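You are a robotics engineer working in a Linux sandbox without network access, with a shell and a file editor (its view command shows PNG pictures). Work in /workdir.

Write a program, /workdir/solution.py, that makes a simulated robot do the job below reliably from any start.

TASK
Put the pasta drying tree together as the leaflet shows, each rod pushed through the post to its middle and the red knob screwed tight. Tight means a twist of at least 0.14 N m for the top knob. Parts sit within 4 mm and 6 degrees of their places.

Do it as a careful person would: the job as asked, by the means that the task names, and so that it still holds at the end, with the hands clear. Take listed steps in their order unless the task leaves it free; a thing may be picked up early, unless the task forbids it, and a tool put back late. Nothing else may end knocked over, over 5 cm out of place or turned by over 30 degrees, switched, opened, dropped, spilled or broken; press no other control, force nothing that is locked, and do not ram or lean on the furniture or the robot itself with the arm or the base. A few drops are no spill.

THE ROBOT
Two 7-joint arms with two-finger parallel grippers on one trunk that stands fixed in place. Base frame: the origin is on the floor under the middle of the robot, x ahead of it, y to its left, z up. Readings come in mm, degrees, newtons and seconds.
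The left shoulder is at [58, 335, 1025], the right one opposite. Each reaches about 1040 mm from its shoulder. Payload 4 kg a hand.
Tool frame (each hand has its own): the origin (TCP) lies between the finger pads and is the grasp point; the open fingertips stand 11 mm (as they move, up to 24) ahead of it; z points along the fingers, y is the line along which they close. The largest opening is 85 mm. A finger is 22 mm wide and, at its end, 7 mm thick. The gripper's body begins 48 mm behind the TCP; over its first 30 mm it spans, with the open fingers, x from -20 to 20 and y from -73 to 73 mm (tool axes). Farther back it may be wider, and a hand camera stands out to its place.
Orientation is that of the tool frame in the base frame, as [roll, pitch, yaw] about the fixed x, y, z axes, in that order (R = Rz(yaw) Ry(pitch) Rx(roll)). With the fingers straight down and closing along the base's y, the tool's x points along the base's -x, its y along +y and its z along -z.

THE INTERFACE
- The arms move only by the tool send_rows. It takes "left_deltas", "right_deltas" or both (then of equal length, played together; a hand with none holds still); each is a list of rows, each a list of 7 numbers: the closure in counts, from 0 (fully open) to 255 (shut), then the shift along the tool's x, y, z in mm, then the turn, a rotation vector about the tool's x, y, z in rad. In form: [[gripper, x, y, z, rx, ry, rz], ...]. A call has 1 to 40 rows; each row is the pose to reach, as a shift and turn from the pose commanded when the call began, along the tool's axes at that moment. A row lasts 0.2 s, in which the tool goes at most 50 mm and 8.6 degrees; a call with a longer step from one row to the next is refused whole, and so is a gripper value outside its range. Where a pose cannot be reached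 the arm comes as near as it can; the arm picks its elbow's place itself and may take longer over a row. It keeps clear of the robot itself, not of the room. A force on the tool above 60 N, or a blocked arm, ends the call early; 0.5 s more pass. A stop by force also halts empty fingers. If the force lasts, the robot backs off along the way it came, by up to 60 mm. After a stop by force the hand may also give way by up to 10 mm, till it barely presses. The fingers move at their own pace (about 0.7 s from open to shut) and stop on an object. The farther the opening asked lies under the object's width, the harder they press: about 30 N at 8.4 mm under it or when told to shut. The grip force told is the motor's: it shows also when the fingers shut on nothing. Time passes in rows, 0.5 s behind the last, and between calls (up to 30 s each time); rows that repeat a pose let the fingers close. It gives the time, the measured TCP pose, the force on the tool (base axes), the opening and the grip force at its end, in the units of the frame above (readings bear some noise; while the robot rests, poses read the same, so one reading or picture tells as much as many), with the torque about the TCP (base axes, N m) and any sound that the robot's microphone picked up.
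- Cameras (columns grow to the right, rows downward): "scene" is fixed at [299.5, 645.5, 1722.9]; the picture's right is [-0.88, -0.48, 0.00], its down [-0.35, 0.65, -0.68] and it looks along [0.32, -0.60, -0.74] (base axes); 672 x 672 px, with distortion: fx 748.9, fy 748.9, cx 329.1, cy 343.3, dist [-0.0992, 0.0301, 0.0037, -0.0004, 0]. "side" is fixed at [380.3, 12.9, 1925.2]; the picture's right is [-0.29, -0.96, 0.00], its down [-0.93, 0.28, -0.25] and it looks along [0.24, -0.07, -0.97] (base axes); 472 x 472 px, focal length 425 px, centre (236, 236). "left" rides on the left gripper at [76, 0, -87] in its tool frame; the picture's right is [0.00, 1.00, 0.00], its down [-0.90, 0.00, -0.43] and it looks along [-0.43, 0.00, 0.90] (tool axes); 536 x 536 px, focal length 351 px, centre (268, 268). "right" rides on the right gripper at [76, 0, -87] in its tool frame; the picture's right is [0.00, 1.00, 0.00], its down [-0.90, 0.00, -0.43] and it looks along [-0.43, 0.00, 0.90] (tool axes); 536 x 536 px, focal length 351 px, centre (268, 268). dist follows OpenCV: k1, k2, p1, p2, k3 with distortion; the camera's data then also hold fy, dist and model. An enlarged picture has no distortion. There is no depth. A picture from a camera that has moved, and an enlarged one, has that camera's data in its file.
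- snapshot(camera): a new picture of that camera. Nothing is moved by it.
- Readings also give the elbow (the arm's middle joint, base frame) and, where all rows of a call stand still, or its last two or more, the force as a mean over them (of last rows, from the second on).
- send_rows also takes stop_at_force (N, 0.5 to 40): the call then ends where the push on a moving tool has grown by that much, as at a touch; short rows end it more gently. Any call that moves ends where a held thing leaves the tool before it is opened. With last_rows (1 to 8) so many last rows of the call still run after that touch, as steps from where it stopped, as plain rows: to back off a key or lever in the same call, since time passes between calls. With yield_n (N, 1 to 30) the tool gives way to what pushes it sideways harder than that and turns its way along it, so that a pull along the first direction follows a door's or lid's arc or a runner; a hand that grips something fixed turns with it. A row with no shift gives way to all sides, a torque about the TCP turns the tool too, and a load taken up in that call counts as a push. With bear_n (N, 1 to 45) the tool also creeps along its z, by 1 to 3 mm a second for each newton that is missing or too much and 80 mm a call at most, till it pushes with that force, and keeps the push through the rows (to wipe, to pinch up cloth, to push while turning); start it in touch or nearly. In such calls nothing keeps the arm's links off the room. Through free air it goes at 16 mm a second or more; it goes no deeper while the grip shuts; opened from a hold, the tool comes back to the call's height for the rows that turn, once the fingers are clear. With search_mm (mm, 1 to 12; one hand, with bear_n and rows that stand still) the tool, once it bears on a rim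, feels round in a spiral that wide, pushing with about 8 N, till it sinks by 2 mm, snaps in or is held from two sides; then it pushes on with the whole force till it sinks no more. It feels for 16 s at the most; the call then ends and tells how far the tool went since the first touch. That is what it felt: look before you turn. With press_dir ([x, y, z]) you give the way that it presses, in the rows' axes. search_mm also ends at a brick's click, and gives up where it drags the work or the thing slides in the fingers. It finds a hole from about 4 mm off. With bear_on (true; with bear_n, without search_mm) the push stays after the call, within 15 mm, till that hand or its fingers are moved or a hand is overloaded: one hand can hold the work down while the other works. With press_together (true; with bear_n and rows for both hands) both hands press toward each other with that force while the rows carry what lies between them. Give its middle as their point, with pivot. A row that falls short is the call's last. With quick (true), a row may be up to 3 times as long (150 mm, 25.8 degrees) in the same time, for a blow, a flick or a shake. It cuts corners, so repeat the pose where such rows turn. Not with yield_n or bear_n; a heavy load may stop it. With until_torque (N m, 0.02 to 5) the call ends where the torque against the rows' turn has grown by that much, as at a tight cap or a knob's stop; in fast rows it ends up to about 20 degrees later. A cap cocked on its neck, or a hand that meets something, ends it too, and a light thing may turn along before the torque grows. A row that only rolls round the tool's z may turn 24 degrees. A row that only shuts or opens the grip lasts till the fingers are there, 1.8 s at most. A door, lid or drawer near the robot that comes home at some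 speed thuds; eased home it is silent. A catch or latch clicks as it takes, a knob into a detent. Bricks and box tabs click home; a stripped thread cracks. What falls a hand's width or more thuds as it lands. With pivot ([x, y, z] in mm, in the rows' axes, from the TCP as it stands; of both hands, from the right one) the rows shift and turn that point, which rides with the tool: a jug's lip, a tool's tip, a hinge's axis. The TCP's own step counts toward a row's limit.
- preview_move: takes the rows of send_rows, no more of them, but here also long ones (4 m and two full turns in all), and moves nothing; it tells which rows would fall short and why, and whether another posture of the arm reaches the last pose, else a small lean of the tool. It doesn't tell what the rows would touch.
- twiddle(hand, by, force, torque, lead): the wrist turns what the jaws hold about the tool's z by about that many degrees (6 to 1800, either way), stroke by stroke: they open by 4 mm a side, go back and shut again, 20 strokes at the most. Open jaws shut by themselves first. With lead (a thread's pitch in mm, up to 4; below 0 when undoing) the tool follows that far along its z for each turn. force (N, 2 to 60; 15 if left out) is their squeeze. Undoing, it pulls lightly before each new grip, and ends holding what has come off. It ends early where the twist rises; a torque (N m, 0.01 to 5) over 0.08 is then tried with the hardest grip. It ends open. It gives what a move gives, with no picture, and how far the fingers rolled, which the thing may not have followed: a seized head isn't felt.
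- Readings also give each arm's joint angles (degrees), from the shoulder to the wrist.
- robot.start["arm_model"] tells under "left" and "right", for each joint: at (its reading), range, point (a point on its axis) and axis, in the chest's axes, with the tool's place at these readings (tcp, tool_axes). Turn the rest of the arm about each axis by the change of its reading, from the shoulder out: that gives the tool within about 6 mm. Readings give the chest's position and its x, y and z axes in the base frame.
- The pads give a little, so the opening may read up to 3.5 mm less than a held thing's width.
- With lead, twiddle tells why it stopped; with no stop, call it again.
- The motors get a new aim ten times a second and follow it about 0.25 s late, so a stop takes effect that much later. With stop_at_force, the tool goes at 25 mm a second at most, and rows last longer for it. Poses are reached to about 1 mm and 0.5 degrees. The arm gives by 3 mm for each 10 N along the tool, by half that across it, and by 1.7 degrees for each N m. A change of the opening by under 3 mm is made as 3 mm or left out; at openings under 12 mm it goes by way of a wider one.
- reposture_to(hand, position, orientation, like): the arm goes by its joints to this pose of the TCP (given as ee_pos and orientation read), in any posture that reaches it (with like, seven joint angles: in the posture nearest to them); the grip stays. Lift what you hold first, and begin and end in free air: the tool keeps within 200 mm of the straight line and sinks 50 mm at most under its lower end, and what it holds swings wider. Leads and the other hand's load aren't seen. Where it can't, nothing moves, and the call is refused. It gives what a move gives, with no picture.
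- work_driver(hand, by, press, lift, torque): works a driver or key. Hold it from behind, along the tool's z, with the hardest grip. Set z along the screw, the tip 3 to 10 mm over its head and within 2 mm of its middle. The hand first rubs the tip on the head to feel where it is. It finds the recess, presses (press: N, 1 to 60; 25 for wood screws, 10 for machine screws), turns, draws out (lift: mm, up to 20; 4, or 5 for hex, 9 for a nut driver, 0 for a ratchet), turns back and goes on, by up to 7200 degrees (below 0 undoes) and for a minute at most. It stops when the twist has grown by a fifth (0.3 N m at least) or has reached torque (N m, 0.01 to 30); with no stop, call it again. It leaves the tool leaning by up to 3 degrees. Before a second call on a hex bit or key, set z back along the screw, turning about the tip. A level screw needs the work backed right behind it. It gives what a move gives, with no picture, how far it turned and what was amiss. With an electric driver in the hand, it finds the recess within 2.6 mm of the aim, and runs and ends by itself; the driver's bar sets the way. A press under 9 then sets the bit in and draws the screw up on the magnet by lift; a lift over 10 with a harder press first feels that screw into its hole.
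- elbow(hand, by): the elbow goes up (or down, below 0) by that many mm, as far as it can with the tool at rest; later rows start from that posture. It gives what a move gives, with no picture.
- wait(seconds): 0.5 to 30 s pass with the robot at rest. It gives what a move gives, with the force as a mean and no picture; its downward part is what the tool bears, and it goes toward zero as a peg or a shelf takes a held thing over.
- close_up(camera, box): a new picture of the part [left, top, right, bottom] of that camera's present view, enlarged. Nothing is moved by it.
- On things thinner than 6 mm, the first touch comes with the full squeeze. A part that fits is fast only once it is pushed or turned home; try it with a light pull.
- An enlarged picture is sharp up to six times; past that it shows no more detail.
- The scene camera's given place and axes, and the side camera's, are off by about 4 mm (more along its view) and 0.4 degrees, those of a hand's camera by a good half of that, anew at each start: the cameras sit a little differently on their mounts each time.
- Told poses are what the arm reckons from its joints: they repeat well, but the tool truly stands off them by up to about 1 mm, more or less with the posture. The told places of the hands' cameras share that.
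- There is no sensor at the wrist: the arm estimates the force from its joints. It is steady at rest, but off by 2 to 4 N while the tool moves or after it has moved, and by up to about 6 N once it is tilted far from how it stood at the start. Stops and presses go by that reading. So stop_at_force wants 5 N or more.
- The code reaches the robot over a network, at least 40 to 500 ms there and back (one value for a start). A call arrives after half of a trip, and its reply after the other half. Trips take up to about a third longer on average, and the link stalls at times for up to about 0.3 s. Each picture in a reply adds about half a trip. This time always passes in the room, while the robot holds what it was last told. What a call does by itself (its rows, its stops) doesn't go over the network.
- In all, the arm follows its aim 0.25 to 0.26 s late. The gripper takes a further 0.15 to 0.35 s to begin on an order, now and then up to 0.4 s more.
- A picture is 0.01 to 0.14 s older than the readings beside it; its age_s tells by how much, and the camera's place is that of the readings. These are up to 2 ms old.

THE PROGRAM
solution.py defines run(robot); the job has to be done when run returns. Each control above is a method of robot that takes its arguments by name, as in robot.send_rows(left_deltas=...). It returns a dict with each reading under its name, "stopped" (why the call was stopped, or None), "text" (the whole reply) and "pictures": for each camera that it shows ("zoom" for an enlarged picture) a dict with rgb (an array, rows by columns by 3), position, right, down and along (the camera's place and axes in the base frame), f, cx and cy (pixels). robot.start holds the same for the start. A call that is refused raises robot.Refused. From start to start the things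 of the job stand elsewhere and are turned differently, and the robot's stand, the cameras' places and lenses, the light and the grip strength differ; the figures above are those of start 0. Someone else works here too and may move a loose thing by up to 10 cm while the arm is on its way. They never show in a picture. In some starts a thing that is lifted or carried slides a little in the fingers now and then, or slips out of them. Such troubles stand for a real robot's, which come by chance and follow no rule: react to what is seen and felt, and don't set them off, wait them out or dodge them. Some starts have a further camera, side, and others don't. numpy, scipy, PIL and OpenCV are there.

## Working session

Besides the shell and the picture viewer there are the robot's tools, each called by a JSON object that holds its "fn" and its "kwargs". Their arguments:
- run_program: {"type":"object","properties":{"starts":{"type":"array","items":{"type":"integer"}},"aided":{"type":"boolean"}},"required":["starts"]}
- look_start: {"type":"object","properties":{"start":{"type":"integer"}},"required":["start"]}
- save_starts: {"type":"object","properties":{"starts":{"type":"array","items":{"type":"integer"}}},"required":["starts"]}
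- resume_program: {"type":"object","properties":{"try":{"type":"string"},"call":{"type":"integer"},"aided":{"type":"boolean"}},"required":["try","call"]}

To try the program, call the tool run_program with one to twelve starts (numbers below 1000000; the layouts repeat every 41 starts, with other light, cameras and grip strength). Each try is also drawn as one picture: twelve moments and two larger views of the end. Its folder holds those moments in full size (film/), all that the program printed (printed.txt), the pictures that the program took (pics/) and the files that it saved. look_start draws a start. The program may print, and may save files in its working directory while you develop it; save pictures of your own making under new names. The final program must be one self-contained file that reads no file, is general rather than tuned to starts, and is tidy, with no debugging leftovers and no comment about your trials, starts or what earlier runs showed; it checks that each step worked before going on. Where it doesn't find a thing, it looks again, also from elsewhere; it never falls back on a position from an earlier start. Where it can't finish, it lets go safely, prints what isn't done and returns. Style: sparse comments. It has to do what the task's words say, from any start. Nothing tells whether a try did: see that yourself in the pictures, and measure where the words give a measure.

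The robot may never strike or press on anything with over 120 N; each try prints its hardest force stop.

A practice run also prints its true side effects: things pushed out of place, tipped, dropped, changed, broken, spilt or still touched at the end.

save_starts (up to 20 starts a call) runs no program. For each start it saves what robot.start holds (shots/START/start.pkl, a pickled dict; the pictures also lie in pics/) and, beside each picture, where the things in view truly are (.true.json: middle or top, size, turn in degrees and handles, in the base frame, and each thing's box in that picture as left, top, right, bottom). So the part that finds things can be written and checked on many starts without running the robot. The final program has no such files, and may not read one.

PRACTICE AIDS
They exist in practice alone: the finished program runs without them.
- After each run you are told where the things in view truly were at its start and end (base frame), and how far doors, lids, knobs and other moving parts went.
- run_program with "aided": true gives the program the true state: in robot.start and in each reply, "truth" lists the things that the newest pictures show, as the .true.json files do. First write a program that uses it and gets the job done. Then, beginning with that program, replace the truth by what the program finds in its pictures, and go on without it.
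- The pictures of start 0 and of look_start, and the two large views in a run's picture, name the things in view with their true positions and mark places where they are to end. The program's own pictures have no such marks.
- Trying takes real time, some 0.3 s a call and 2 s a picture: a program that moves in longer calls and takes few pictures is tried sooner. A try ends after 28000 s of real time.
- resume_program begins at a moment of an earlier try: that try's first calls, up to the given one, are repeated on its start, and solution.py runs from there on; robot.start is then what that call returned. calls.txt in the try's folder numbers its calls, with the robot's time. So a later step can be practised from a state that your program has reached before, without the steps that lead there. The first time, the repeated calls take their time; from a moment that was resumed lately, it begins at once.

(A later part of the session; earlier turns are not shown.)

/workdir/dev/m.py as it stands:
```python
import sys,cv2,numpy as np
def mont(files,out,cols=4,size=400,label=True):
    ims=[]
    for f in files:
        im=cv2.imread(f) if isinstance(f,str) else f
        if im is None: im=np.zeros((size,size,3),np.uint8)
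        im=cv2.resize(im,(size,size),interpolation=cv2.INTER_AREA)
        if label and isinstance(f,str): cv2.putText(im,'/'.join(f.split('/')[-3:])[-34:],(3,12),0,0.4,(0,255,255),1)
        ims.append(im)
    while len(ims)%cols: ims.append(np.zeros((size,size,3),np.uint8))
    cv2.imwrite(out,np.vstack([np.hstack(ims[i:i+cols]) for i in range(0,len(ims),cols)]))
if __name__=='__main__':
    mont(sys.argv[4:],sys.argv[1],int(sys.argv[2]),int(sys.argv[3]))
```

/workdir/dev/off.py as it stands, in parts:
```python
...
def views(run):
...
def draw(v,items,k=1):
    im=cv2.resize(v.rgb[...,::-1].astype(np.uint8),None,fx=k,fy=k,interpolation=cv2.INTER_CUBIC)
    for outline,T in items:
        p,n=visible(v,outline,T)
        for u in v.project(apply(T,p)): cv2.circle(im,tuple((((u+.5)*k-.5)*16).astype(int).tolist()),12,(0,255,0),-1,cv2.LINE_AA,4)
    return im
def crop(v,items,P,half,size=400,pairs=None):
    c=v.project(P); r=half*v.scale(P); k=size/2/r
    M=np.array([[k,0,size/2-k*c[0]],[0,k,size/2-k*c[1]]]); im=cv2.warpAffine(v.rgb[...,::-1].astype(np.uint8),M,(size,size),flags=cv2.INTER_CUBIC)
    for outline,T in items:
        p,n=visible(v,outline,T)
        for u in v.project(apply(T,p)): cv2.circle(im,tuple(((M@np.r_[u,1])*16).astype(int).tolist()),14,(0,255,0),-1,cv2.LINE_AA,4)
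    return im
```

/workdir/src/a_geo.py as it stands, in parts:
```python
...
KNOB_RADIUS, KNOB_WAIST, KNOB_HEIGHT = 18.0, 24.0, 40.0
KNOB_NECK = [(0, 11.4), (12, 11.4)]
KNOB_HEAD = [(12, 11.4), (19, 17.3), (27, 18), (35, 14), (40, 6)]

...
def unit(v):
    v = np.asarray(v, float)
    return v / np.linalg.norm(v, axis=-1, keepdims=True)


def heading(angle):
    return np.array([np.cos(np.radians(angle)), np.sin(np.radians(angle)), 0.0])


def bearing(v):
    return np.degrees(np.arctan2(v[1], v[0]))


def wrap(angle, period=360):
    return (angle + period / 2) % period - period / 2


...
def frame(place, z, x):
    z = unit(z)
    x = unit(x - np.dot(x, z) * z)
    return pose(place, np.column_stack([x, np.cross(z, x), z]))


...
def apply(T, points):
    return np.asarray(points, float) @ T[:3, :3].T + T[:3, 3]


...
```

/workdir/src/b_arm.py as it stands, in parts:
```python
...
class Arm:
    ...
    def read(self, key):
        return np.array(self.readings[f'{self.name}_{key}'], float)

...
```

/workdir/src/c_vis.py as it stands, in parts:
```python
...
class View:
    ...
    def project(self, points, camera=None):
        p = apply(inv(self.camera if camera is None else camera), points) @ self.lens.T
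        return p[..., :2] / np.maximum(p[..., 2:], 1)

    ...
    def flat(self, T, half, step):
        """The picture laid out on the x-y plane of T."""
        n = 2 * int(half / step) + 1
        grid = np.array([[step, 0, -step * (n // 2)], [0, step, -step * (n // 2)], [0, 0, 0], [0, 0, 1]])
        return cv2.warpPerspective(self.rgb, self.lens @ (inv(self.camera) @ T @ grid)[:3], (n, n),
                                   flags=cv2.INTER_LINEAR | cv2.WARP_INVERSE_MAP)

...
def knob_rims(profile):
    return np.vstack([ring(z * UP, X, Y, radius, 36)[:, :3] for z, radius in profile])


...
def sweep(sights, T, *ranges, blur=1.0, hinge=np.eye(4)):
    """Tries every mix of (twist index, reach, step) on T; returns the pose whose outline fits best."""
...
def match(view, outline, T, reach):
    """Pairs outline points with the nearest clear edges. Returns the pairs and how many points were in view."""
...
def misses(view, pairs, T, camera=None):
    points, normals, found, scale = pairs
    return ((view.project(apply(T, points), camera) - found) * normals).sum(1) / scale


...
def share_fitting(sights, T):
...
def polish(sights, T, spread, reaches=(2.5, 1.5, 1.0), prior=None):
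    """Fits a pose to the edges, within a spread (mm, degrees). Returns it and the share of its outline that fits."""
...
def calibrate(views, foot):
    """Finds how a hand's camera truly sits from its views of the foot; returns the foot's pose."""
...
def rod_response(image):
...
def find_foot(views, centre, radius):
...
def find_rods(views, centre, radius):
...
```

```bash
cd /workdir && cat dev/off.py dev/t_all.py solution.py && cat dev/base.py | head -150
```

```text
import json,glob,os,sys,time
for f in sorted(glob.glob('/workdir/src/[a-d]_*.py')): exec(compile(open(f).read(),f,'exec'))
np.set_printoptions(precision=2,suppress=True,linewidth=170)
class FA:
    def __init__(s,name): s.name=name; s.mount=np.eye(4); s.pose=np.eye(4)
def pic(path):
    c=json.load(open(path[:-4]+'.json')); c={k:(np.array(v) if isinstance(v,list) else v) for k,v in c.items()}
    c['rgb']=cv2.imread(path)[...,::-1].copy(); return c
def views(run):
    log=json.load(open(run+'/log.json')); P=[pic(p) for p in sorted(glob.glob(run+'/pics/*.png')) if '/000_' not in p]
    arms={n:FA(n) for n in('left','right')}; out=[]; T=[]
    for e in log:
        p=min(P,key=lambda p:np.abs(p['position']-e['pos']).sum()+abs(p['f']-e['f'])); a=arms[e['arm']]; a.pose=np.array(e['pose'])
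        v=View(p,a,[(a.pose@B,h) for B,h in hand_blocks(85)]); v.tag=e['tag']; out.append(v)
        for t in e['truth']:
            if not any(u['name']==t['name'] and u['centre']==t['centre'] for u in T): T.append(t)
    return out,T
def draw(v,items,k=1):
    im=cv2.resize(v.rgb[...,::-1].astype(np.uint8),None,fx=k,fy=k,interpolation=cv2.INTER_CUBIC)
    for outline,T in items:
        p,n=visible(v,outline,T)
        for u in v.project(apply(T,p)): cv2.circle(im,tuple((((u+.5)*k-.5)*16).astype(int).tolist()),12,(0,255,0),-1,cv2.LINE_AA,4)
    return im
def crop(v,items,P,half,size=400,pairs=None):
    c=v.project(P); r=half*v.scale(P); k=size/2/r
    M=np.array([[k,0,size/2-k*c[0]],[0,k,size/2-k*c[1]]]); im=cv2.warpAffine(v.rgb[...,::-1].astype(np.uint8),M,(size,size),flags=cv2.INTER_CUBIC)
    for outline,T in items:
        p,n=visible(v,outline,T)
        for u in v.project(apply(T,p)): cv2.circle(im,tuple(((M@np.r_[u,1])*16).astype(int).tolist()),14,(0,255,0),-1,cv2.LINE_AA,4)
    return im
from off import *
from m import mont
ims=[]
for run in sorted(glob.glob('/workdir/runs/022_*')):
    V,T=views(run); S=[v for v in V if v.tag.startswith('survey')]
    tr=lambda n:[t for t in T if t['name']==n]
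    t0=time.time(); C=np.array([700,0,770.])
    F=find_foot(S,C,300); ft=tr('marble foot')[0]
    err=lambda F:np.r_[F[:3,3]-ft['centre']-[0,0,15],wrap(bearing(F[:3,0])-ft['yaw'],90)].round(1)
    out=f'{run[-7:]} foot {err(F)}'
    for n in('left','right'):
        G,sh=calibrate([v for v in V if v.arm.name==n and v.tag=='cal'],F); out+=f' {err(G)} {sh:.2f}'
    print(out,round(time.time()-t0,1)); t0=time.time()
    B=find_boards(S[::2],np.array([700,0,750.]),500)
    bt=tr('rod board')+tr('post board')
    print('  boards',[min([np.r_[b[:2,3]-t['centre'][:2],wrap(bearing(b[:3,0])-t['yaw']-90,180)].round(1) for t in bt],key=lambda e:abs(e).sum()) for b in B],round(time.time()-t0,1)); t0=time.time()
    R=[]
    for k,s in((0,1),(2,-1)): R+=find_rods(S[k:k+2],np.array([700,300*s,769.]),320)
    E=np.array([min([np.r_[r[:3,3]-t['centre'],wrap(bearing(r[:3,2])-t['yaw']-90,180),np.degrees(r[2,2])] for t in tr('drying rod')],key=lambda e:abs(e[:3]).sum()) for r in R])
    print('  rods',len(R),E.mean(0),np.abs(E).max(0),round(time.time()-t0,1)); t0=time.time()
    P=find_post(S[:2],np.array([700,200,782.]),320); pt=tr('drilled post')[0]
    print('  post',None if P is None else (apply(P,131*UP)-pt['centre'],round(wrap(bearing(P[:3,2])-pt['yaw']-90),1),P[2,:3]),round(time.time()-t0,1)); t0=time.time()
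    kt=tr('top knob')[0]
    for vs in(S,[v for v in V if v.arm.name=='right']):
        K=find_knob(vs)
        print('  knob',None if K is None else (apply(K,20*UP)-kt['centre'],round(np.degrees(np.arccos(K[2,2]))),kt['tilt'],round(bearing(K[:3,2])),kt['yaw']),round(time.time()-t0,1)); t0=time.time()
    ims+=[draw(v,[(knob_outline,K)]) for v in V if v.tag=='knob']
mont(ims[:12],'/tmp/a.png',6,280)
exec(open('/workdir/src/a_geo.py').read()); exec(open('/workdir/src/b_arm.py').read())
import json
def run(robot):
    rd=dict(robot.start); arms=[Arm(robot,n,rd) for n in('left','right')]
    foot=[t for t in robot.start['truth'] if t['name']=='marble foot'][0]
    K=np.array([t for t in robot.start['truth'] if t['name']=='top knob'][0]['centre'])
    F=np.array(foot['centre'])+[0,0,15]; log=[]
    def go(a,t,*stops):
        if not a.follows(list(stops)): print(t,a.name,'PREVIEW'); return False
        a.line(*stops); return True
    def keep(a,tag,r,key):
        log.append(dict(tag=tag,arm=a.name,pose=a.pose.tolist(),pos=r['pictures'][key]['position'].tolist(),f=r['pictures'][key]['f'],truth=r['truth']))
    homes={}
    for a in arms:
        T=stance([520,230*a.side,1130],0,60)
        go(a,'survey',nudged(a.goal,[0,0,0,0,0,-a.read('joint angles')[6]*SIGNS[a.name][6]]),T)
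        keep(a,'survey',robot.snapshot(camera=a.name),a.name)
        homes[a.name]=aim(np.array([700,260*a.side,769.]),-50*a.side,58,480)@inv(CAMERA)
        go(a,'survey2',homes[a.name]); keep(a,'survey2',robot.snapshot(camera=a.name),a.name)
    for a in arms:
        for c,e,d,r in((-65*a.side,48,320,0),(-25*a.side,68,320,-100*a.side),(-15*a.side,62,270,0)):
            if go(a,'cal',aim(F,c,e,d,r,12)@inv(CAMERA)): keep(a,'cal',robot.close_up(camera=a.name,box=[88,20,448,380]),'zoom')
        if a.side<0:
            for c,e in((60,30),(0,45)):
                if go(a,'knob',aim(K,c,e,270,0,12)@inv(CAMERA)): keep(a,'knob',robot.close_up(camera=a.name,box=[218,143,318,243]),'zoom')
        go(a,'home',homes[a.name])
    json.dump(log,open('log.json','w'))
import numpy as np, cv2, pickle
from scipy.spatial.transform import Rotation as Rot
from scipy.optimize import least_squares
np.set_printoptions(precision=2, suppress=True, linewidth=160)
UP=np.array([0,0,1.])
def unit(v):
    v=np.asarray(v,float); return v/np.linalg.norm(v)
def rot(axis,deg): return Rot.from_rotvec(unit(axis)*np.radians(deg)).as_matrix()
def heading(deg): return np.array([np.cos(np.radians(deg)),np.sin(np.radians(deg)),0])
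def pose(p,R):
    T=np.eye(4); T[:3,:3]=R; T[:3,3]=p; return T
def frame(z,x):
    z=unit(z); x=unit(np.asarray(x,float)-np.dot(x,z)*z); return np.column_stack([x,np.cross(z,x),z])
def shifted(T,d):
    T=T.copy(); T[:3,3]+=d; return T
def interp(A,B,t):
    r=Rot.from_matrix(A[:3,:3].T@B[:3,:3]).as_rotvec()
    return pose(A[:3,3]+(B[:3,3]-A[:3,3])*t,A[:3,:3]@Rot.from_rotvec(r*t).as_matrix())
def dist(A,B):
    return np.linalg.norm(A[:3,3]-B[:3,3]),np.degrees(Rot.from_matrix(A[:3,:3].T@B[:3,:3]).magnitude())
class Bot:
    def __init__(s,robot,grip=(0,0)):
        s.r=robot; s.last=dict(robot.start); s.grip={'left':grip[0],'right':grip[1]}; s.cmd={h:s.T(h) for h in('left','right')}
    def upd(s,r):
        s.last.update(r); return r
    def T(s,h): return pose(s.last[h+'_ee_pos'],Rot.from_euler('xyz',s.last[h+'_orientation'],degrees=True).as_matrix())
    def rows(s,h,Ts,g=None):
        A=np.linalg.inv(s.cmd[h]); out=[]
        for T in Ts:
            D=A@T; out.append([s.grip[h] if g is None else g,*map(float,D[:3,3]),*map(float,Rot.from_matrix(D[:3,:3]).as_rotvec())])
        return out
    def move(s,h,*Ts,step=40,turn=7,**kw):
        A=s.cmd[h]; P=[]
        for B in Ts:
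            d,a=dist(A,B); n=max(1,int(np.ceil(max(d/step,a/turn))))
            P+=[interp(A,B,(i+1)/n) for i in range(n)]; A=B
        for i in range(0,len(P),40):
            r=s.upd(s.r.send_rows(**{h+'_deltas':s.rows(h,P[i:i+40])},**kw))
            s.cmd[h]=s.T(h) if r['stopped'] else P[i:i+40][-1]
            if r['stopped']: break
        s.say(h,'move',Ts[-1]); return r
    def say(s,h,tag='',T=None):
        L=s.last
        print(f"{tag} {h[0]} t={L['time']} p={L[h+'_ee_pos']} err={np.r_[s.T(h)[:3,3]-T[:3,3],np.degrees(Rot.from_matrix(s.T(h)[:3,:3]@T[:3,:3].T).as_rotvec())].round(1).tolist() if T is not None else ''} F={L[h+'_wrist_force']} M={L[h+'_ft_torque']} gap={L[h+'_finger_gap']} gf={L[h+'_finger_force']} q={np.round(L[h+'_joint angles']).astype(int).tolist()} {L['stopped'] or ''}".replace(', ',','))
        extra=[l for l in L['text'].split('\n') if not l.startswith(('time','left_','right_','chest','left joints','right joints'))]
        if extra: print('    ',extra)
    def jaw(s,h,g,n=1):
        s.grip[h]=g; r=s.upd(s.r.send_rows(**{h+'_deltas':[[g,0,0,0,0,0,0]]*n})); s.say(h,'jaw'); return r
    def repost(s,h,T,like=None):
        kw={} if like is None else {'like':[float(v) for v in like]}
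        r=s.upd(s.r.reposture_to(hand=h,position=T[:3,3].tolist(),orientation=Rot.from_matrix(T[:3,:3]).as_euler('xyz',degrees=True).tolist(),**kw)); s.cmd[h]=T; s.say(h,'repost',T); return r
    def wait(s,h,t): s.upd(s.r.wait(seconds=t)); s.say(h,'wait',s.cmd[h])
    def snap(s,c): return s.r.snapshot(camera=c)['pictures'][c]
    def zoom(s,c,box): return s.r.close_up(camera=c,box=[float(v) for v in box])['pictures']['zoom']
    def zoom_at(s,c,P,half):
        if c in('left','right'):
            T=s.T(c); p=(np.linalg.inv(T)@np.r_[P,1])[:3]-[76,0,-87]; z=p@[-.4305,0,.9026]
            u,v=268+351.3*p[1]/z,268+351.3*(p@[-.9026,0,-.4305])/z; r=351.3*half/z
        else:
            pic=s.r.start['pictures'][c]; u,v=project(pic,P); r=pic['f']*half/((P-pic['position'])@pic['along'])
        n=536 if c in('left','right') else pic['rgb'].shape[0]; r=min(r,n/2); u,v=np.clip([u,v],r,n-r)
        return s.zoom(c,[u-r,v-r,u+r,v+r])
def project(c,P):
    d=np.asarray(P,float)-c['position']; z=d@c['along']; x=d@c['right']/z; y=d@c['down']/z
    if 'dist' in c:
        k1,k2,p1,p2,k3=c['dist']; r2=x*x+y*y; g=1+k1*r2+k2*r2*r2+k3*r2**3
        x,y=x*g+2*p1*x*y+p2*(r2+2*x*x),y*g+p1*(r2+2*y*y)+2*p2*x*y
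    return np.stack([c['cx']+c['f']*x,c['cy']+c.get('fy',c['f'])*y],-1)
def look_pose(target,d,along,down):
    along=unit(along); down=unit(np.asarray(down,float)-np.dot(down,along)*along); right=np.cross(down,along)
    C=np.column_stack([right,down,along]); Ct=np.array([[0,1,0],[-.9026,0,-.4305],[-.4305,0,.9026]]).T
    R=C@Ct.T
    return pose(np.asarray(target,float)-along*d-R@[76,0,-87],R)
def thing(robot,name): return [t for t in robot.start['truth'] if t['name']==name]
def load(path):
    import json
    c=json.load(open(path[:-4]+'.json')); c={k:(np.array(v) if isinstance(v,list) else v) for k,v in c.items()}
    c['rgb']=cv2.imread(path)[...,::-1].copy(); return c
def rectify(c,O,U,V,ur,vr,res):
    u=np.arange(ur[0],ur[1],res); v=np.arange(vr[0],vr[1],res)
    P=np.asarray(O,float)+u[None,:,None]*np.asarray(U,float)+v[:,None,None]*np.asarray(V,float)
    uv=project(c,P).astype(np.float32)-0.5
    return cv2.remap(c['rgb'],uv[...,0],uv[...,1],cv2.INTER_LINEAR)
def grid(im,ur,vr,res,step):
    im=im[...,::-1].copy(); ov=im.copy()
    for u in np.arange(np.ceil(ur[0]/step)*step,ur[1],step):
        x=int(round((u-ur[0])/res)); cv2.line(ov,(x,0),(x,im.shape[0]),(255,255,0) if u else (0,0,255)); cv2.putText(im,str(int(u)),(x+1,10),0,.35,(0,255,0)); cv2.putText(ov,str(int(u)),(x+1,10),0,.35,(0,255,0))
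    for v in np.arange(np.ceil(vr[0]/step)*step,vr[1],step):
        y=int(round((v-vr[0])/res)); cv2.line(ov,(0,y),(im.shape[1],y),(255,255,0) if v else (0,0,255)); cv2.putText(im,str(int(v)),(1,y-1),0,.35,(0,255,0)); cv2.putText(ov,str(int(v)),(1,y-1),0,.35,(0,255,0))
    return cv2.addWeighted(im,.65,ov,.35,0)
LIM=np.array([[-175,175],[-126,126],[-175,175],[2,145],[-175,175],[-117,117],[-175,175.]])
SIGN={'left':np.array([-1,1,1,1,1,1,1.]),'right':np.array([1,1,-1,1,-1,1,-1.])}
SH={'left':np.array([60,332,1024.7]),'right':np.array([60,-332,1024.7])}
L1,L2,L3=420.8,314.4,309.5
def ik(h,T,n=72):
    R=T[:3,:3]@np.diag([-1,-1,1.]); W=T[:3,3]-L3*T[:3,2]; d=W-SH[h]; D=np.linalg.norm(d)
    c=(D*D-L1*L1-L2*L2)/(2*L1*L2)
    if abs(c)>=1: return np.zeros((0,7)),np.zeros((0,3))
    q4=np.arccos(c); a=d/D; e1=unit(UP-a[2]*a); e2=np.cross(a,e1)
    psi=np.linspace(-np.pi,np.pi,n,endpoint=False); k=(L1*L1+D*D-L2*L2)/(2*D); r=np.sqrt(L1*L1-k*k)
    E=k*a+r*(np.cos(psi)[:,None]*e1+np.sin(psi)[:,None]*e2)
    u=E/L1; f=(d-E)/L2; y=np.cross(u,f); y/=np.linalg.norm(y,axis=1)[:,None]
    R3=np.stack([np.cross(y,u),y,u],-1); R4=np.stack([np.cross(y,f),y,f],-1)
    def zyz(M): return np.stack([np.arctan2(M[:,1,2],M[:,0,2]),np.arccos(np.clip(M[:,2,2],-1,1)),np.arctan2(M[:,2,1],-M[:,2,0])],-1)
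    A=zyz(R3); B=zyz(R4.transpose(0,2,1)@R); out=[]
    flip=lambda X:X*[1,-1,1]+[np.pi,0,np.pi]
    for Bb in (B,flip(B)):
        out.append(np.column_stack([A,np.full(n,q4),Bb]))
    Q=(np.degrees(np.vstack(out))*SIGN[h]+180)%360-180
    return Q,np.vstack([E,E])+SH[h]
def margin(Q): return np.minimum(Q-LIM[:,0],LIM[:,1]-Q).min(-1)
def best_q(h,T,near=None):
    Q,E=ik(h,T)
    if not len(Q): return None
    sc=np.minimum(margin(Q),35)+0.03*(E[:,2]-1000)-0.05*np.abs(Q[:,[4,6]]).sum(1)
    if near is not None: sc-=0.05*np.abs(Q-near).sum(1)
    return Q[np.argmax(sc)]
def goto(b,h,T):
    q=best_q(h,T); print('like',q); return b.repost(h,T,q)
def stance(p,hd,pitch,roll=0):
    hv=heading(hd); R=frame(hv*np.cos(np.radians(pitch))-UP*np.sin(np.radians(pitch)),hv*np.sin(np.radians(pitch))+UP*np.cos(np.radians(pitch)))
    return pose(p,rot(hv,roll)@R)
def counts(gap): return int(np.clip(round((85-gap)/85*255),0,255))
def fk(h,q):
    a=np.radians(np.asarray(q,float)*SIGN[h]); Z=lambda t:rot(UP,np.degrees(t)); Y=lambda t:rot([0,1,0],np.degrees(t))
    R=Z(a[0])@Y(a[1])@Z(a[2]); E=SH[h]+L1*R[:,2]; R=R@Y(a[3]); W=E+L2*R[:,2]; R=R@Z(a[4])@Y(a[5])@Z(a[6])
    return pose(W+L3*R[:,2],R@np.diag([-1,-1,1.]))
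def goto(b,h,T,q=None):
    q0=np.array(b.last[h+'_joint angles'])
    if q is None: q=best_q(h,T,q0)
    print('like',q, 'lowest',min(fk(h,q0+(q-q0)*t)[2,3] for t in np.linspace(0,1,20)))
    n=int(np.ceil(np.abs(q-q0).max()/70))
    for i in range(1,n):
        qi=q0+(q-q0)*i/n; b.repost(h,fk(h,qi),qi)
    return b.repost(h,T,q)
```

```bash
cd /workdir && ls runs | tail -30 && ls runs/022_start0 runs/022_start0/pics && python3 dev/m.py /tmp/a.png 4 400 runs/022_start0/pics/00[1-9]*.png runs/022_start0/pics/01*.png && cat dev/m.py
```

```text
013_start0
014_start0
015_start0
016_start0
017_start0
018_start41
018_start82
019_start1
020_start0
020_start1
021_start0
021_start135
021_start15
021_start16
021_start174
021_start19
021_start222
021_start3
021_start4
021_start52
021_start7
021_start88
022_start0
022_start15
022_start16
022_start19
022_start3
022_start4
022_start52
022_start7
runs/022_start0:
calls.txt
film
film.png
log.json
pics
printed.txt
solution.py

runs/022_start0/pics:
000_left.json
000_left.png
000_right.json
000_right.png
000_scene.json
000_scene.png
000_side.json
000_side.png
005_left.json
005_left.png
008_left.json
008_left.png
012_right.json
012_right.png
015_right.json
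015_right.png
019_zoom.json
019_zoom.png
023_zoom.json
023_zoom.png
026_zoom.json
026_zoom.png
032_zoom.json
032_zoom.png
036_zoom.json
036_zoom.png
039_zoom.json
039_zoom.png
043_zoom.json
043_zoom.png
046_zoom.json
046_zoom.png
import sys,cv2,numpy as np
def mont(files,out,cols=4,size=400,label=True):
    ims=[]
    for f in files:
        im=cv2.imread(f) if isinstance(f,str) else f
        if im is None: im=np.zeros((size,size,3),np.uint8)
        im=cv2.resize(im,(size,size),interpolation=cv2.INTER_AREA)
        if label and isinstance(f,str): cv2.putText(im,'/'.join(f.split('/')[-3:])[-34:],(3,12),0,0.4,(0,255,255),1)
        ims.append(im)
    while len(ims)%cols: ims.append(np.zeros((size,size,3),np.uint8))
    cv2.imwrite(out,np.vstack([np.hstack(ims[i:i+cols]) for i in range(0,len(ims),cols)]))
if __name__=='__main__':
    mont(sys.argv[4:],sys.argv[1],int(sys.argv[2]),int(sys.argv[3]))
```

View /tmp/a.png

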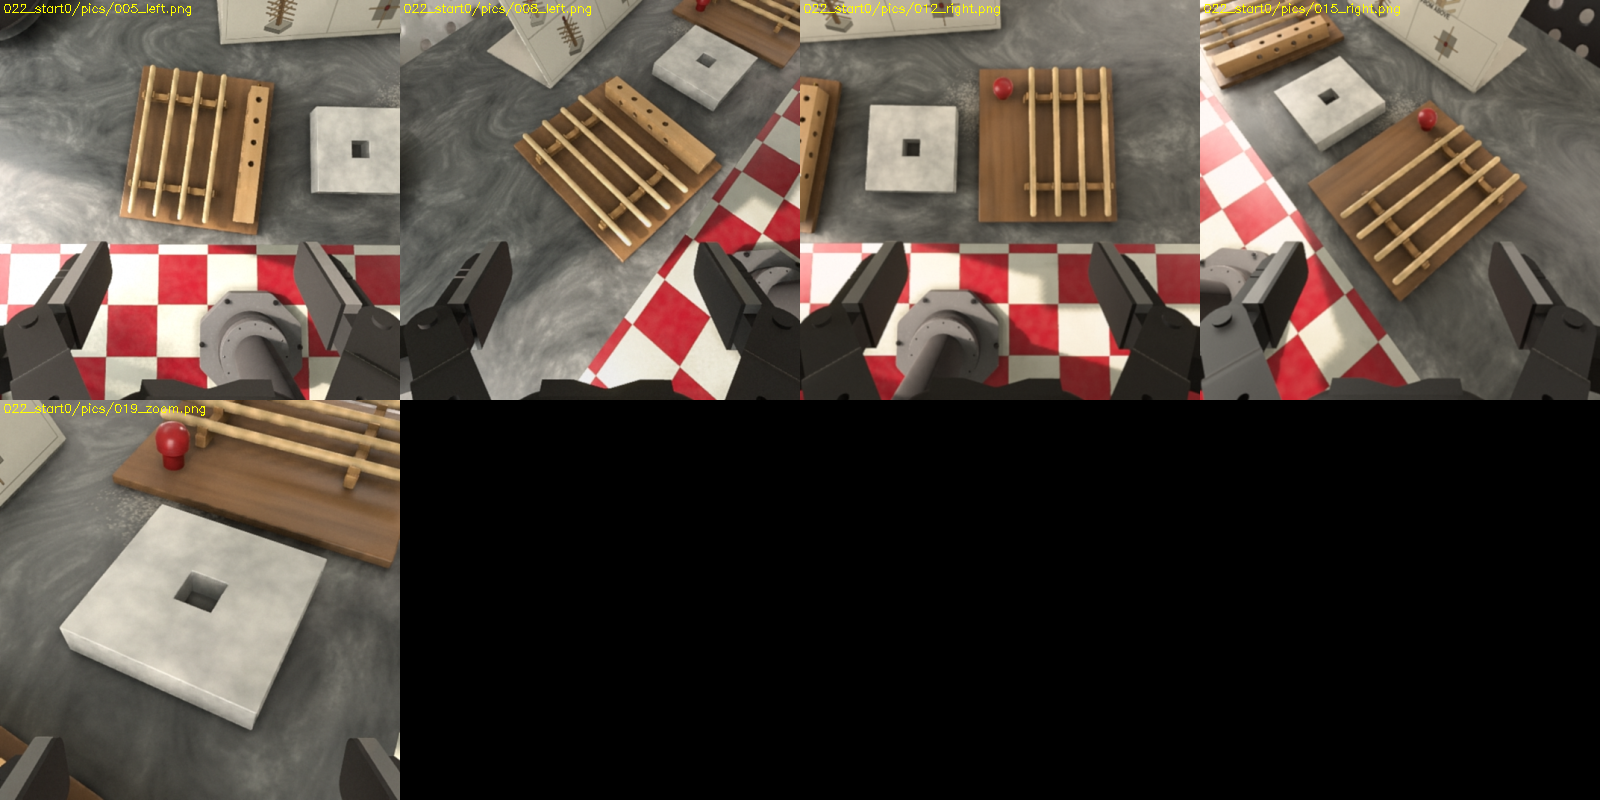

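View /workdir/start0/pics/000_scene.png

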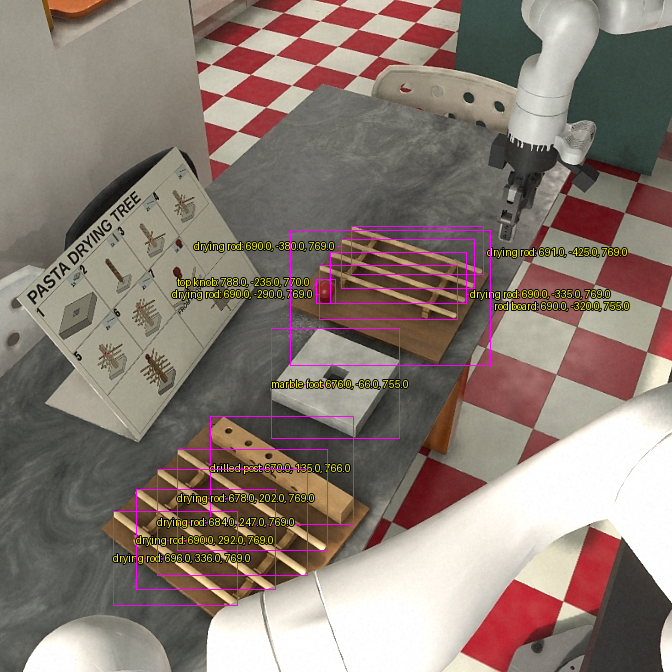

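```bash
cd /workdir/dev && cat > t_knob.py <<'E'
from off import *
from m import mont
ims=[]
for run in sorted(glob.glob('/workdir/runs/022_*')):
    V,T=views(run); kt=[t for t in T if t['name']=='top knob'][0]; print(run,kt)
    for v in V:
        if v.tag=='knob': ims.append(crop(v,[],np.array(kt['centre']),34,400))
mont(ims,'/tmp/a.png',4,400)
E
python3 t_knob.py
```

```text
/workdir/runs/022_start0 {'name': 'top knob', 'centre': [788.0, -235.0, 770.0], 'size': [36.0, 36.0, 40.0], 'yaw': 163.0, 'tilt': 0, 'foot_top_z': [750.0, 790.0]}
/workdir/runs/022_start15 {'name': 'top knob', 'centre': [714.0, -130.0, 760.0], 'size': [36.0, 36.0, 40.0], 'yaw': -25.0, 'tilt': 180, 'foot_top_z': [740.0, 780.0]}
/workdir/runs/022_start16 {'name': 'top knob', 'centre': [638.0, -128.0, 770.0], 'size': [36.0, 36.0, 40.0], 'yaw': 39.0, 'tilt': 0, 'foot_top_z': [750.0, 790.0]}
/workdir/runs/022_start19 {'name': 'top knob', 'centre': [632.0, -339.0, 770.0], 'size': [36.0, 36.0, 40.0], 'yaw': 70.0, 'tilt': 0, 'foot_top_z': [750.0, 790.0]}
/workdir/runs/022_start3 {'name': 'top knob', 'centre': [718.0, -164.0, 770.0], 'size': [36.0, 36.0, 40.0], 'yaw': 93.0, 'tilt': 0, 'foot_top_z': [750.0, 790.0]}
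/workdir/runs/022_start4 {'name': 'top knob', 'centre': [666.0, -296.0, 770.0], 'size': [36.0, 36.0, 40.0], 'yaw': 23.0, 'tilt': 0, 'foot_top_z': [750.0, 790.0]}
/workdir/runs/022_start52 {'name': 'top knob', 'centre': [769.0, -162.0, 757.0], 'size': [36.0, 36.0, 40.0], 'yaw': 107.0, 'tilt': 73, 'foot_top_z': [731.0, 783.0]}
/workdir/runs/022_start7 {'name': 'top knob', 'centre': [772.0, -72.0, 758.0], 'size': [36.0, 36.0, 40.0], 'yaw': -149.0, 'tilt': 87, 'foot_top_z': [736.0, 780.0]}
```

View /tmp/a.png

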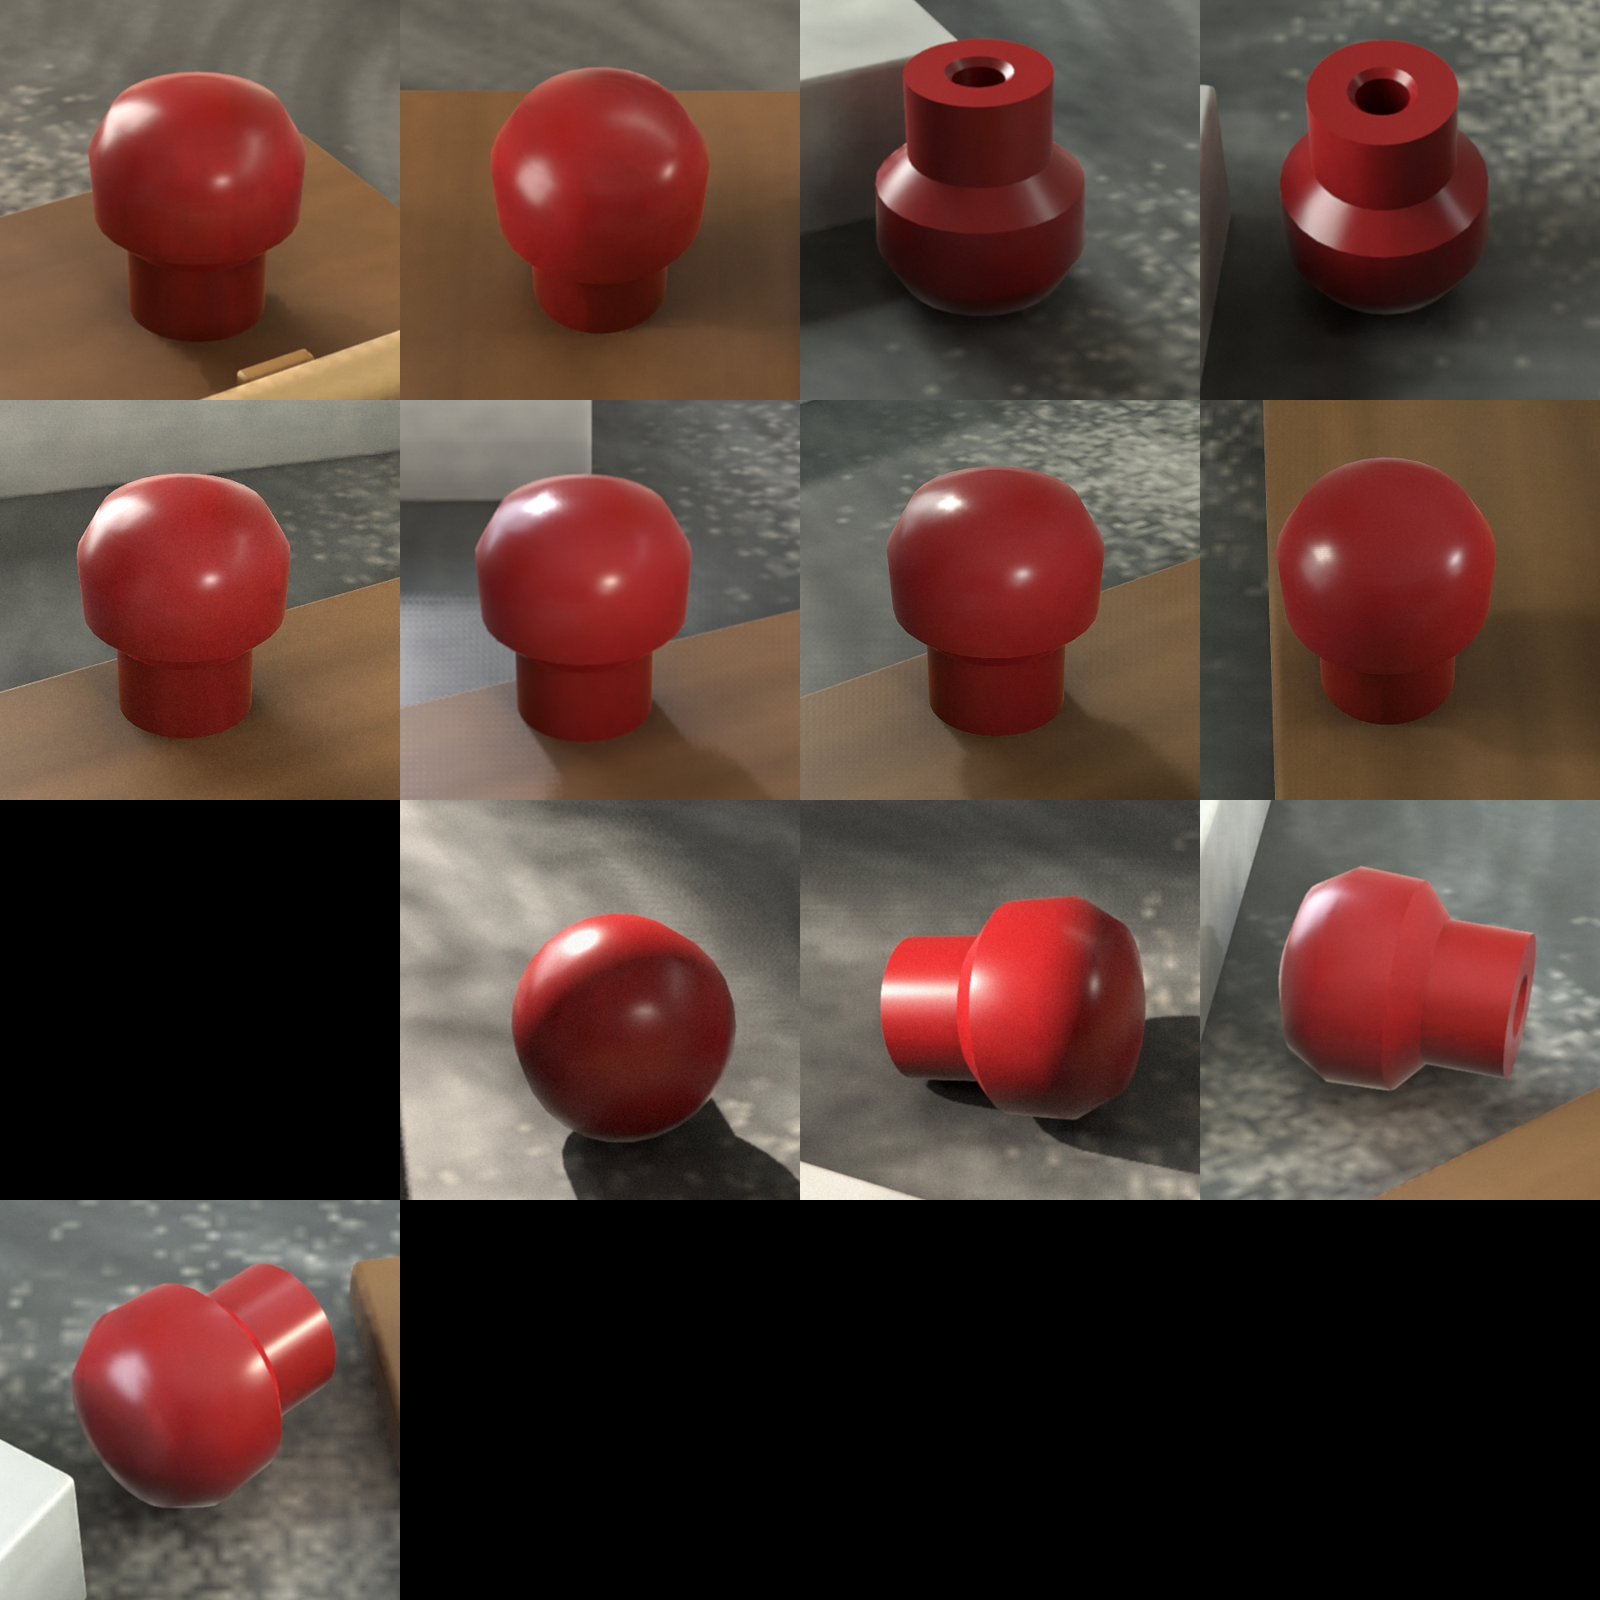

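```bash
cd /workdir/dev && cat > t_knob.py <<'E'
from off import *
import off
from m import mont
from scipy.optimize import least_squares
def setp(p):
    off.KNOB_RIMS[:]=[knob_rims([(0,p[0]),(p[1],p[0])]),knob_rims([(p[1],p[0]),(p[2],p[3]),(p[4],18),(p[5],p[6]),(40,p[7])])]
p=np.array([12,15,19,17,30,37,14,7.]); setp(p)
S=[]
for run in sorted(glob.glob('/workdir/runs/022_*')):
    V,T=views(run); kt=[t for t in T if t['name']=='top knob'][0]
    vs=[v for v in V if v.tag=='knob']; c=np.array(kt['centre'])
    ax={0:UP,180:-UP}.get(kt['tilt'])
    if ax is None: ax=np.sin(np.radians(kt['tilt']))*heading(-110 if kt['tilt']==73 else 135)+np.cos(np.radians(kt['tilt']))*UP
    for v in vs:
        if np.abs(v.project(c)-268).max()>150: continue
        K=frame(c-20*ax,ax,unit([.3,.5,.8]))
        K=sweep([(v,knob_outline)],K,(0,6,1),(1,6,1),(2,6,1))
        K,sh=polish([(v,knob_outline)],K,(3,3,3,*([.1,.1] if kt['tilt'] in(0,180) else [10,10]),0),(3,2,1.5,1,1)); S.append([v,K,kt]); print(run[-7:],round(sh,2),apply(K,20*UP)-c,K[:3,2])
def cost(p):
    setp(p); tot=0
    for v,K,kt in S:
        pr,n=match(v,knob_outline,K,1.2); m=np.abs(misses(v,pr,K)); tot+=(np.minimum(m,.6).sum()+.6*(n-len(m)))/n
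    return tot/len(S)
for it in range(4):
    for i in range(len(p)):
        vals=[(cost(p+d*np.eye(8)[i]),d) for d in(-1,-.5,-.2,0,.2,.5,1)]; p=p+min(vals)[1]*np.eye(8)[i]
    print(p,cost(p))
    for s in S: s[1]=polish([(s[0],knob_outline)],s[1],(3,3,3,*([.1,.1] if s[2]['tilt'] in(0,180) else [10,10]),0),(1.5,1,1))[0]
mont([crop(v,[(knob_outline,K)],apply(K,20*UP),30,400) for v,K,kt in S][:12],'/tmp/a.png',4,400)
E
python3 t_knob.py
```

```text
_start0 0.96 [-1.25 -1.09  0.29] [-0. -0.  1.]
_start0 0.98 [-0.87  0.15  0.26] [-0.  0.  1.]
start15 0.98 [-3.38  1.13  3.61] [-0.  0. -1.]
start15 0.94 [0.55 2.73 3.34] [-0. -0. -1.]
start16 1.0 [-0.93  3.88 -2.1 ] [-0. -0.  1.]
start19 0.99 [-2.65  1.06 -0.6 ] [ 0. -0.  1.]
_start3 1.0 [-0.64  0.46  0.36] [-0. -0.  1.]
_start3 0.97 [-0.11  2.34  1.72] [-0. -0.  1.]
start52 0.97 [-0.87 -5.86 -0.12] [-0.29 -0.91  0.29]
start52 0.99 [-4.4  -3.21  2.38] [-0.33 -0.89  0.32]
_start7 0.83 [1.49 1.27 2.05] [-0.69  0.72  0.04]
_start7 0.94 [ 1.74 -0.49  2.62] [-0.71  0.7   0.06]
[12.  14.5 18.5 17.2 30.  37.  14.2  7.2] 0.13261328938106645
[12.  14.3 18.7 17.4 30.2 37.  14.2  7. ] 0.10716026203923605
[12.  14.3 18.9 17.4 30.2 37.  14.2  6.8] 0.09949489369332055
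[12.  14.3 18.9 17.4 30.2 37.  14.2  6.8] 0.09681683104505863
```

View /tmp/a.png

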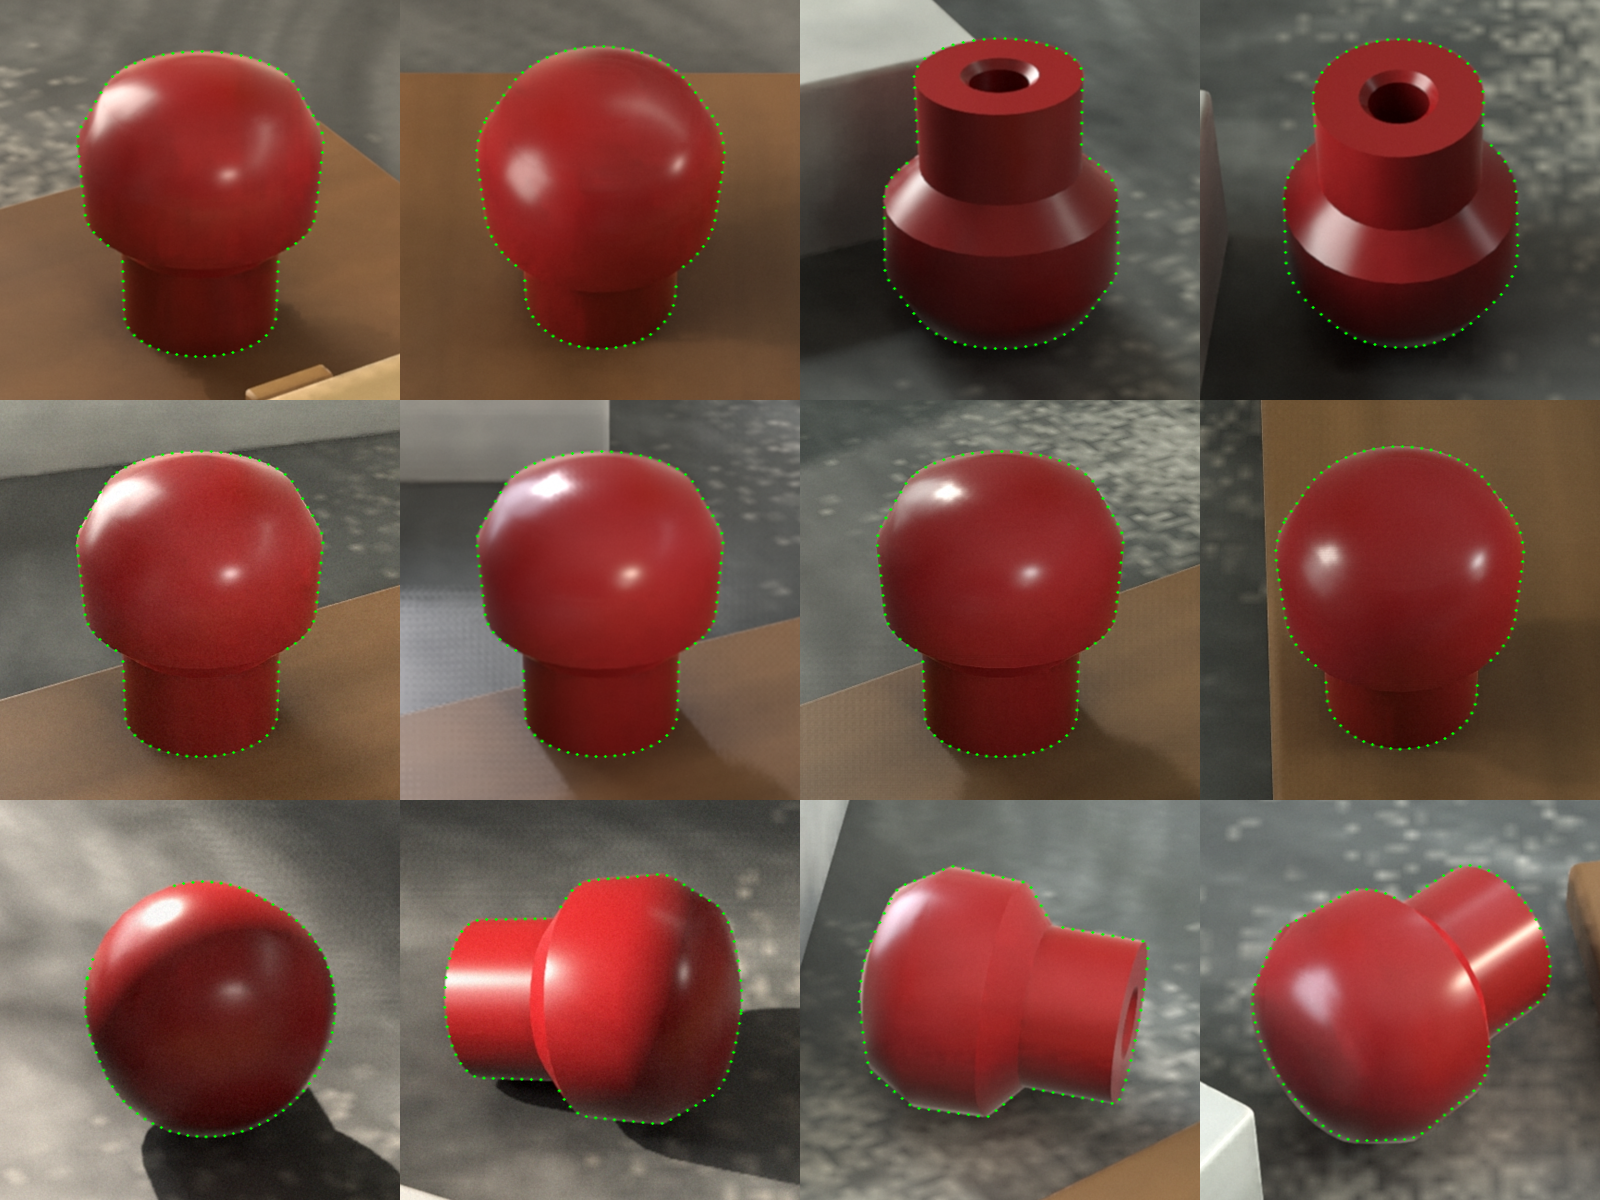

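```bash
cd /workdir && python3 - <<'E'
import re
p='src/a_geo.py'; s=open(p).read()
s=s.replace("KNOB_NECK = [(0, 11.4), (12, 11.4)]\nKNOB_HEAD = [(12, 11.4), (19, 17.3), (27, 18), (35, 14), (40, 6)]","KNOB_NECK = [(0, 12), (14.3, 12)]\nKNOB_HEAD = [(14.3, 12), (19, 17.4), (30, 18), (37, 14.2), (40, 7)]")
open(p,'w').write(s)
E
cd dev && cat > t_rod.py <<'E'
from off import *
from m import mont
ims=[]
def ridge(view,T):
    F=frame(T[:3,3],np.cross(T[:3,2],np.cross(view.eye-T[:3,3],T[:3,2])),T[:3,2])
    return rod_response(view.flat(F,170,2.0))[85,85]
for run in sorted(glob.glob('/workdir/runs/022_*')):
    V,T=views(run); S=[v for v in V if v.tag.startswith('survey')]
    tr=lambda n:[t for t in T if t['name']==n]
    F=find_foot(S,np.array([700,0,770.]),300)
    for n in('left','right'): calibrate([v for v in V if v.arm.name==n and v.tag=='cal'],F)
    for k,s in((0,1),(2,-1)):
        R=find_rods(S[k:k+2],np.array([700,300*s,769.]),320); o=''
        for r in R:
            e=min([np.r_[r[:3,3]-t['centre'],wrap(bearing(r[:3,2])-t['yaw']-90,180),np.degrees(r[2,2])] for t in tr('drying rod')],key=lambda e:abs(e[:3]).sum())
            bad=abs(e).max()>3
            o+=f" {'BAD'+str(e.round()) if bad else ''}{[round(share_fitting([(v,rod_outline)],r),2) for v in S[k:k+2]]}{[round(float(ridge(v,r)),2) for v in S[k:k+2]]}".replace('np.float64','').replace('(','').replace(')','').replace(', ',' ')
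        print(run[-7:],s,o)
        if 'BAD' in o: ims+=[draw(v,[(rod_outline,r) for r in R]) for v in S[k:k+2]]
mont(ims[:8],'/tmp/a.png',4,450)
E
python3 t_rod.py
```

```text
_start0 1  [0.88 1.0][0.99 0.99] [0.96 1.0][0.99 0.99] [0.96 0.99][0.99 0.98] [0.79 0.97][0.98 0.99] BAD[-14.   6.  21.  -0.  -0.][0.59 0.93][0.9 0.94]
_start0 -1  BAD[-1. -1.  3.  0. -1.][0.92 0.92][1.0 0.99] BAD[-2. -1.  3.  0. -1.][0.96 0.95][0.99 0.98] BAD[-2. -0.  3.  0. -1.][0.95 0.9][0.99 0.99] [0.89 0.85][0.99 0.99]
start15 1  [0.56 0.76][1.0 1.0] [0.58 0.76][1.0 1.0] [0.7 0.62][0.91 1.0] [0.63 0.69][0.99 1.0] BAD[-145.   -2.  -13.   90.    5.][0.57 0.56][0.59 0.58]
start15 -1  [0.59 0.62][1.0 1.0] [0.69 0.84][1.0 0.99] [0.83 0.86][1.0 1.0] [0.89 0.85][1.0 1.0]
start16 1  [0.83 0.87][0.98 0.98] [0.85 0.87][0.97 0.99] [0.78 0.81][0.98 1.0] [0.89 0.81][0.83 0.99] BAD[-2.  1. 24.  0. -1.][0.59 0.77][0.55 0.95]
start16 -1  [1.0 1.0][0.99 1.0] [0.93 0.98][1.0 0.99] [0.98 0.99][0.99 1.0] [0.98 0.98][1.0 1.0] BAD[-203.   -4.   -6.  -89.   10.][0.63 0.59][0.12 0.51] BAD[-10.  -7.  22.   0.  -0.][0.57 0.9][0.49 0.98]
start19 1  [0.96 0.99][1.0 1.0] [0.99 0.96][1.0 1.0] [0.99 0.96][1.0 1.0] [0.98 0.98][1.0 1.0]
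start19 -1  [0.97 0.88][1.0 0.95] [0.88 0.98][1.0 1.0] BAD[ 0. -1.  3. -0.  0.][0.96 0.88][1.0 0.74] BAD[ 2. -0.  4. -1.  0.][0.95 0.75][0.99 0.7] BAD[-196.  184.   38.  -84.  -16.][0.54 0.5][0.38 0.45]
_start3 1  [0.96 1.0][1.0 1.0] [0.99 1.0][1.0 1.0] [0.98 1.0][1.0 1.0] [0.97 1.0][1.0 1.0] BAD[ 248. -239.  -22.   81.   -0.][0.9 0.82][0.55 0.05]
_start3 -1  [1.0 1.0][1.0 1.0] [1.0 1.0][1.0 0.99] [0.99 1.0][1.0 1.0] [1.0 1.0][1.0 1.0] BAD[-16.  -5.  23.  -0.   0.][0.94 0.89][0.6 0.97] BAD[222. 251. -26.  81.   0.][0.94 0.96][0.35 0.06]
_start4 1  BAD[1. 0. 3. 0. 0.][0.64 0.95][0.99 0.99] [0.66 0.96][0.99 0.98] [0.65 0.93][0.98 0.99] [0.59 0.73][0.97 0.99] BAD[-15.   4.  23.   0.   0.][0.62 0.51][0.97 0.05]
_start4 -1  [0.91 0.98][0.99 0.95] [0.57 0.93][0.99 0.99] [0.87 0.97][0.99 0.99] [0.9 1.0][0.98 0.73] BAD[  5.  -2. -26.  -0.   0.][0.54 0.72][0.03 0.86] BAD[  6.  -5. -27.   0.   1.][0.73 0.74][0.03 0.64]
start52 1  BAD[-1.  1.  3. -1.  1.][0.58 0.95][0.99 0.99] [0.55 0.95][0.99 0.99] [0.7 0.66][0.96 0.98] [0.56 0.92][0.98 0.99] BAD[-146.  -14.   -9.  -90.    8.][0.73 0.71][0.61 0.69]
start52 -1  [0.62 0.55][1.0 0.99] [0.7 0.55][0.99 0.97] [0.65 0.55][0.99 1.0] [0.61 0.55][0.99 0.93]
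_start7 1  [0.96 1.0][1.0 1.0] [0.95 1.0][1.0 1.0] [0.92 1.0][1.0 1.0] [0.95 1.0][1.0 1.0]
_start7 -1  [0.96 0.93][1.0 1.0] [0.9 1.0][1.0 1.0] [0.94 0.95][1.0 1.0] [0.88 1.0][1.0 1.0] BAD[-14.  -7.  22.   1.  -1.][0.79 0.89][0.69 0.97]
```

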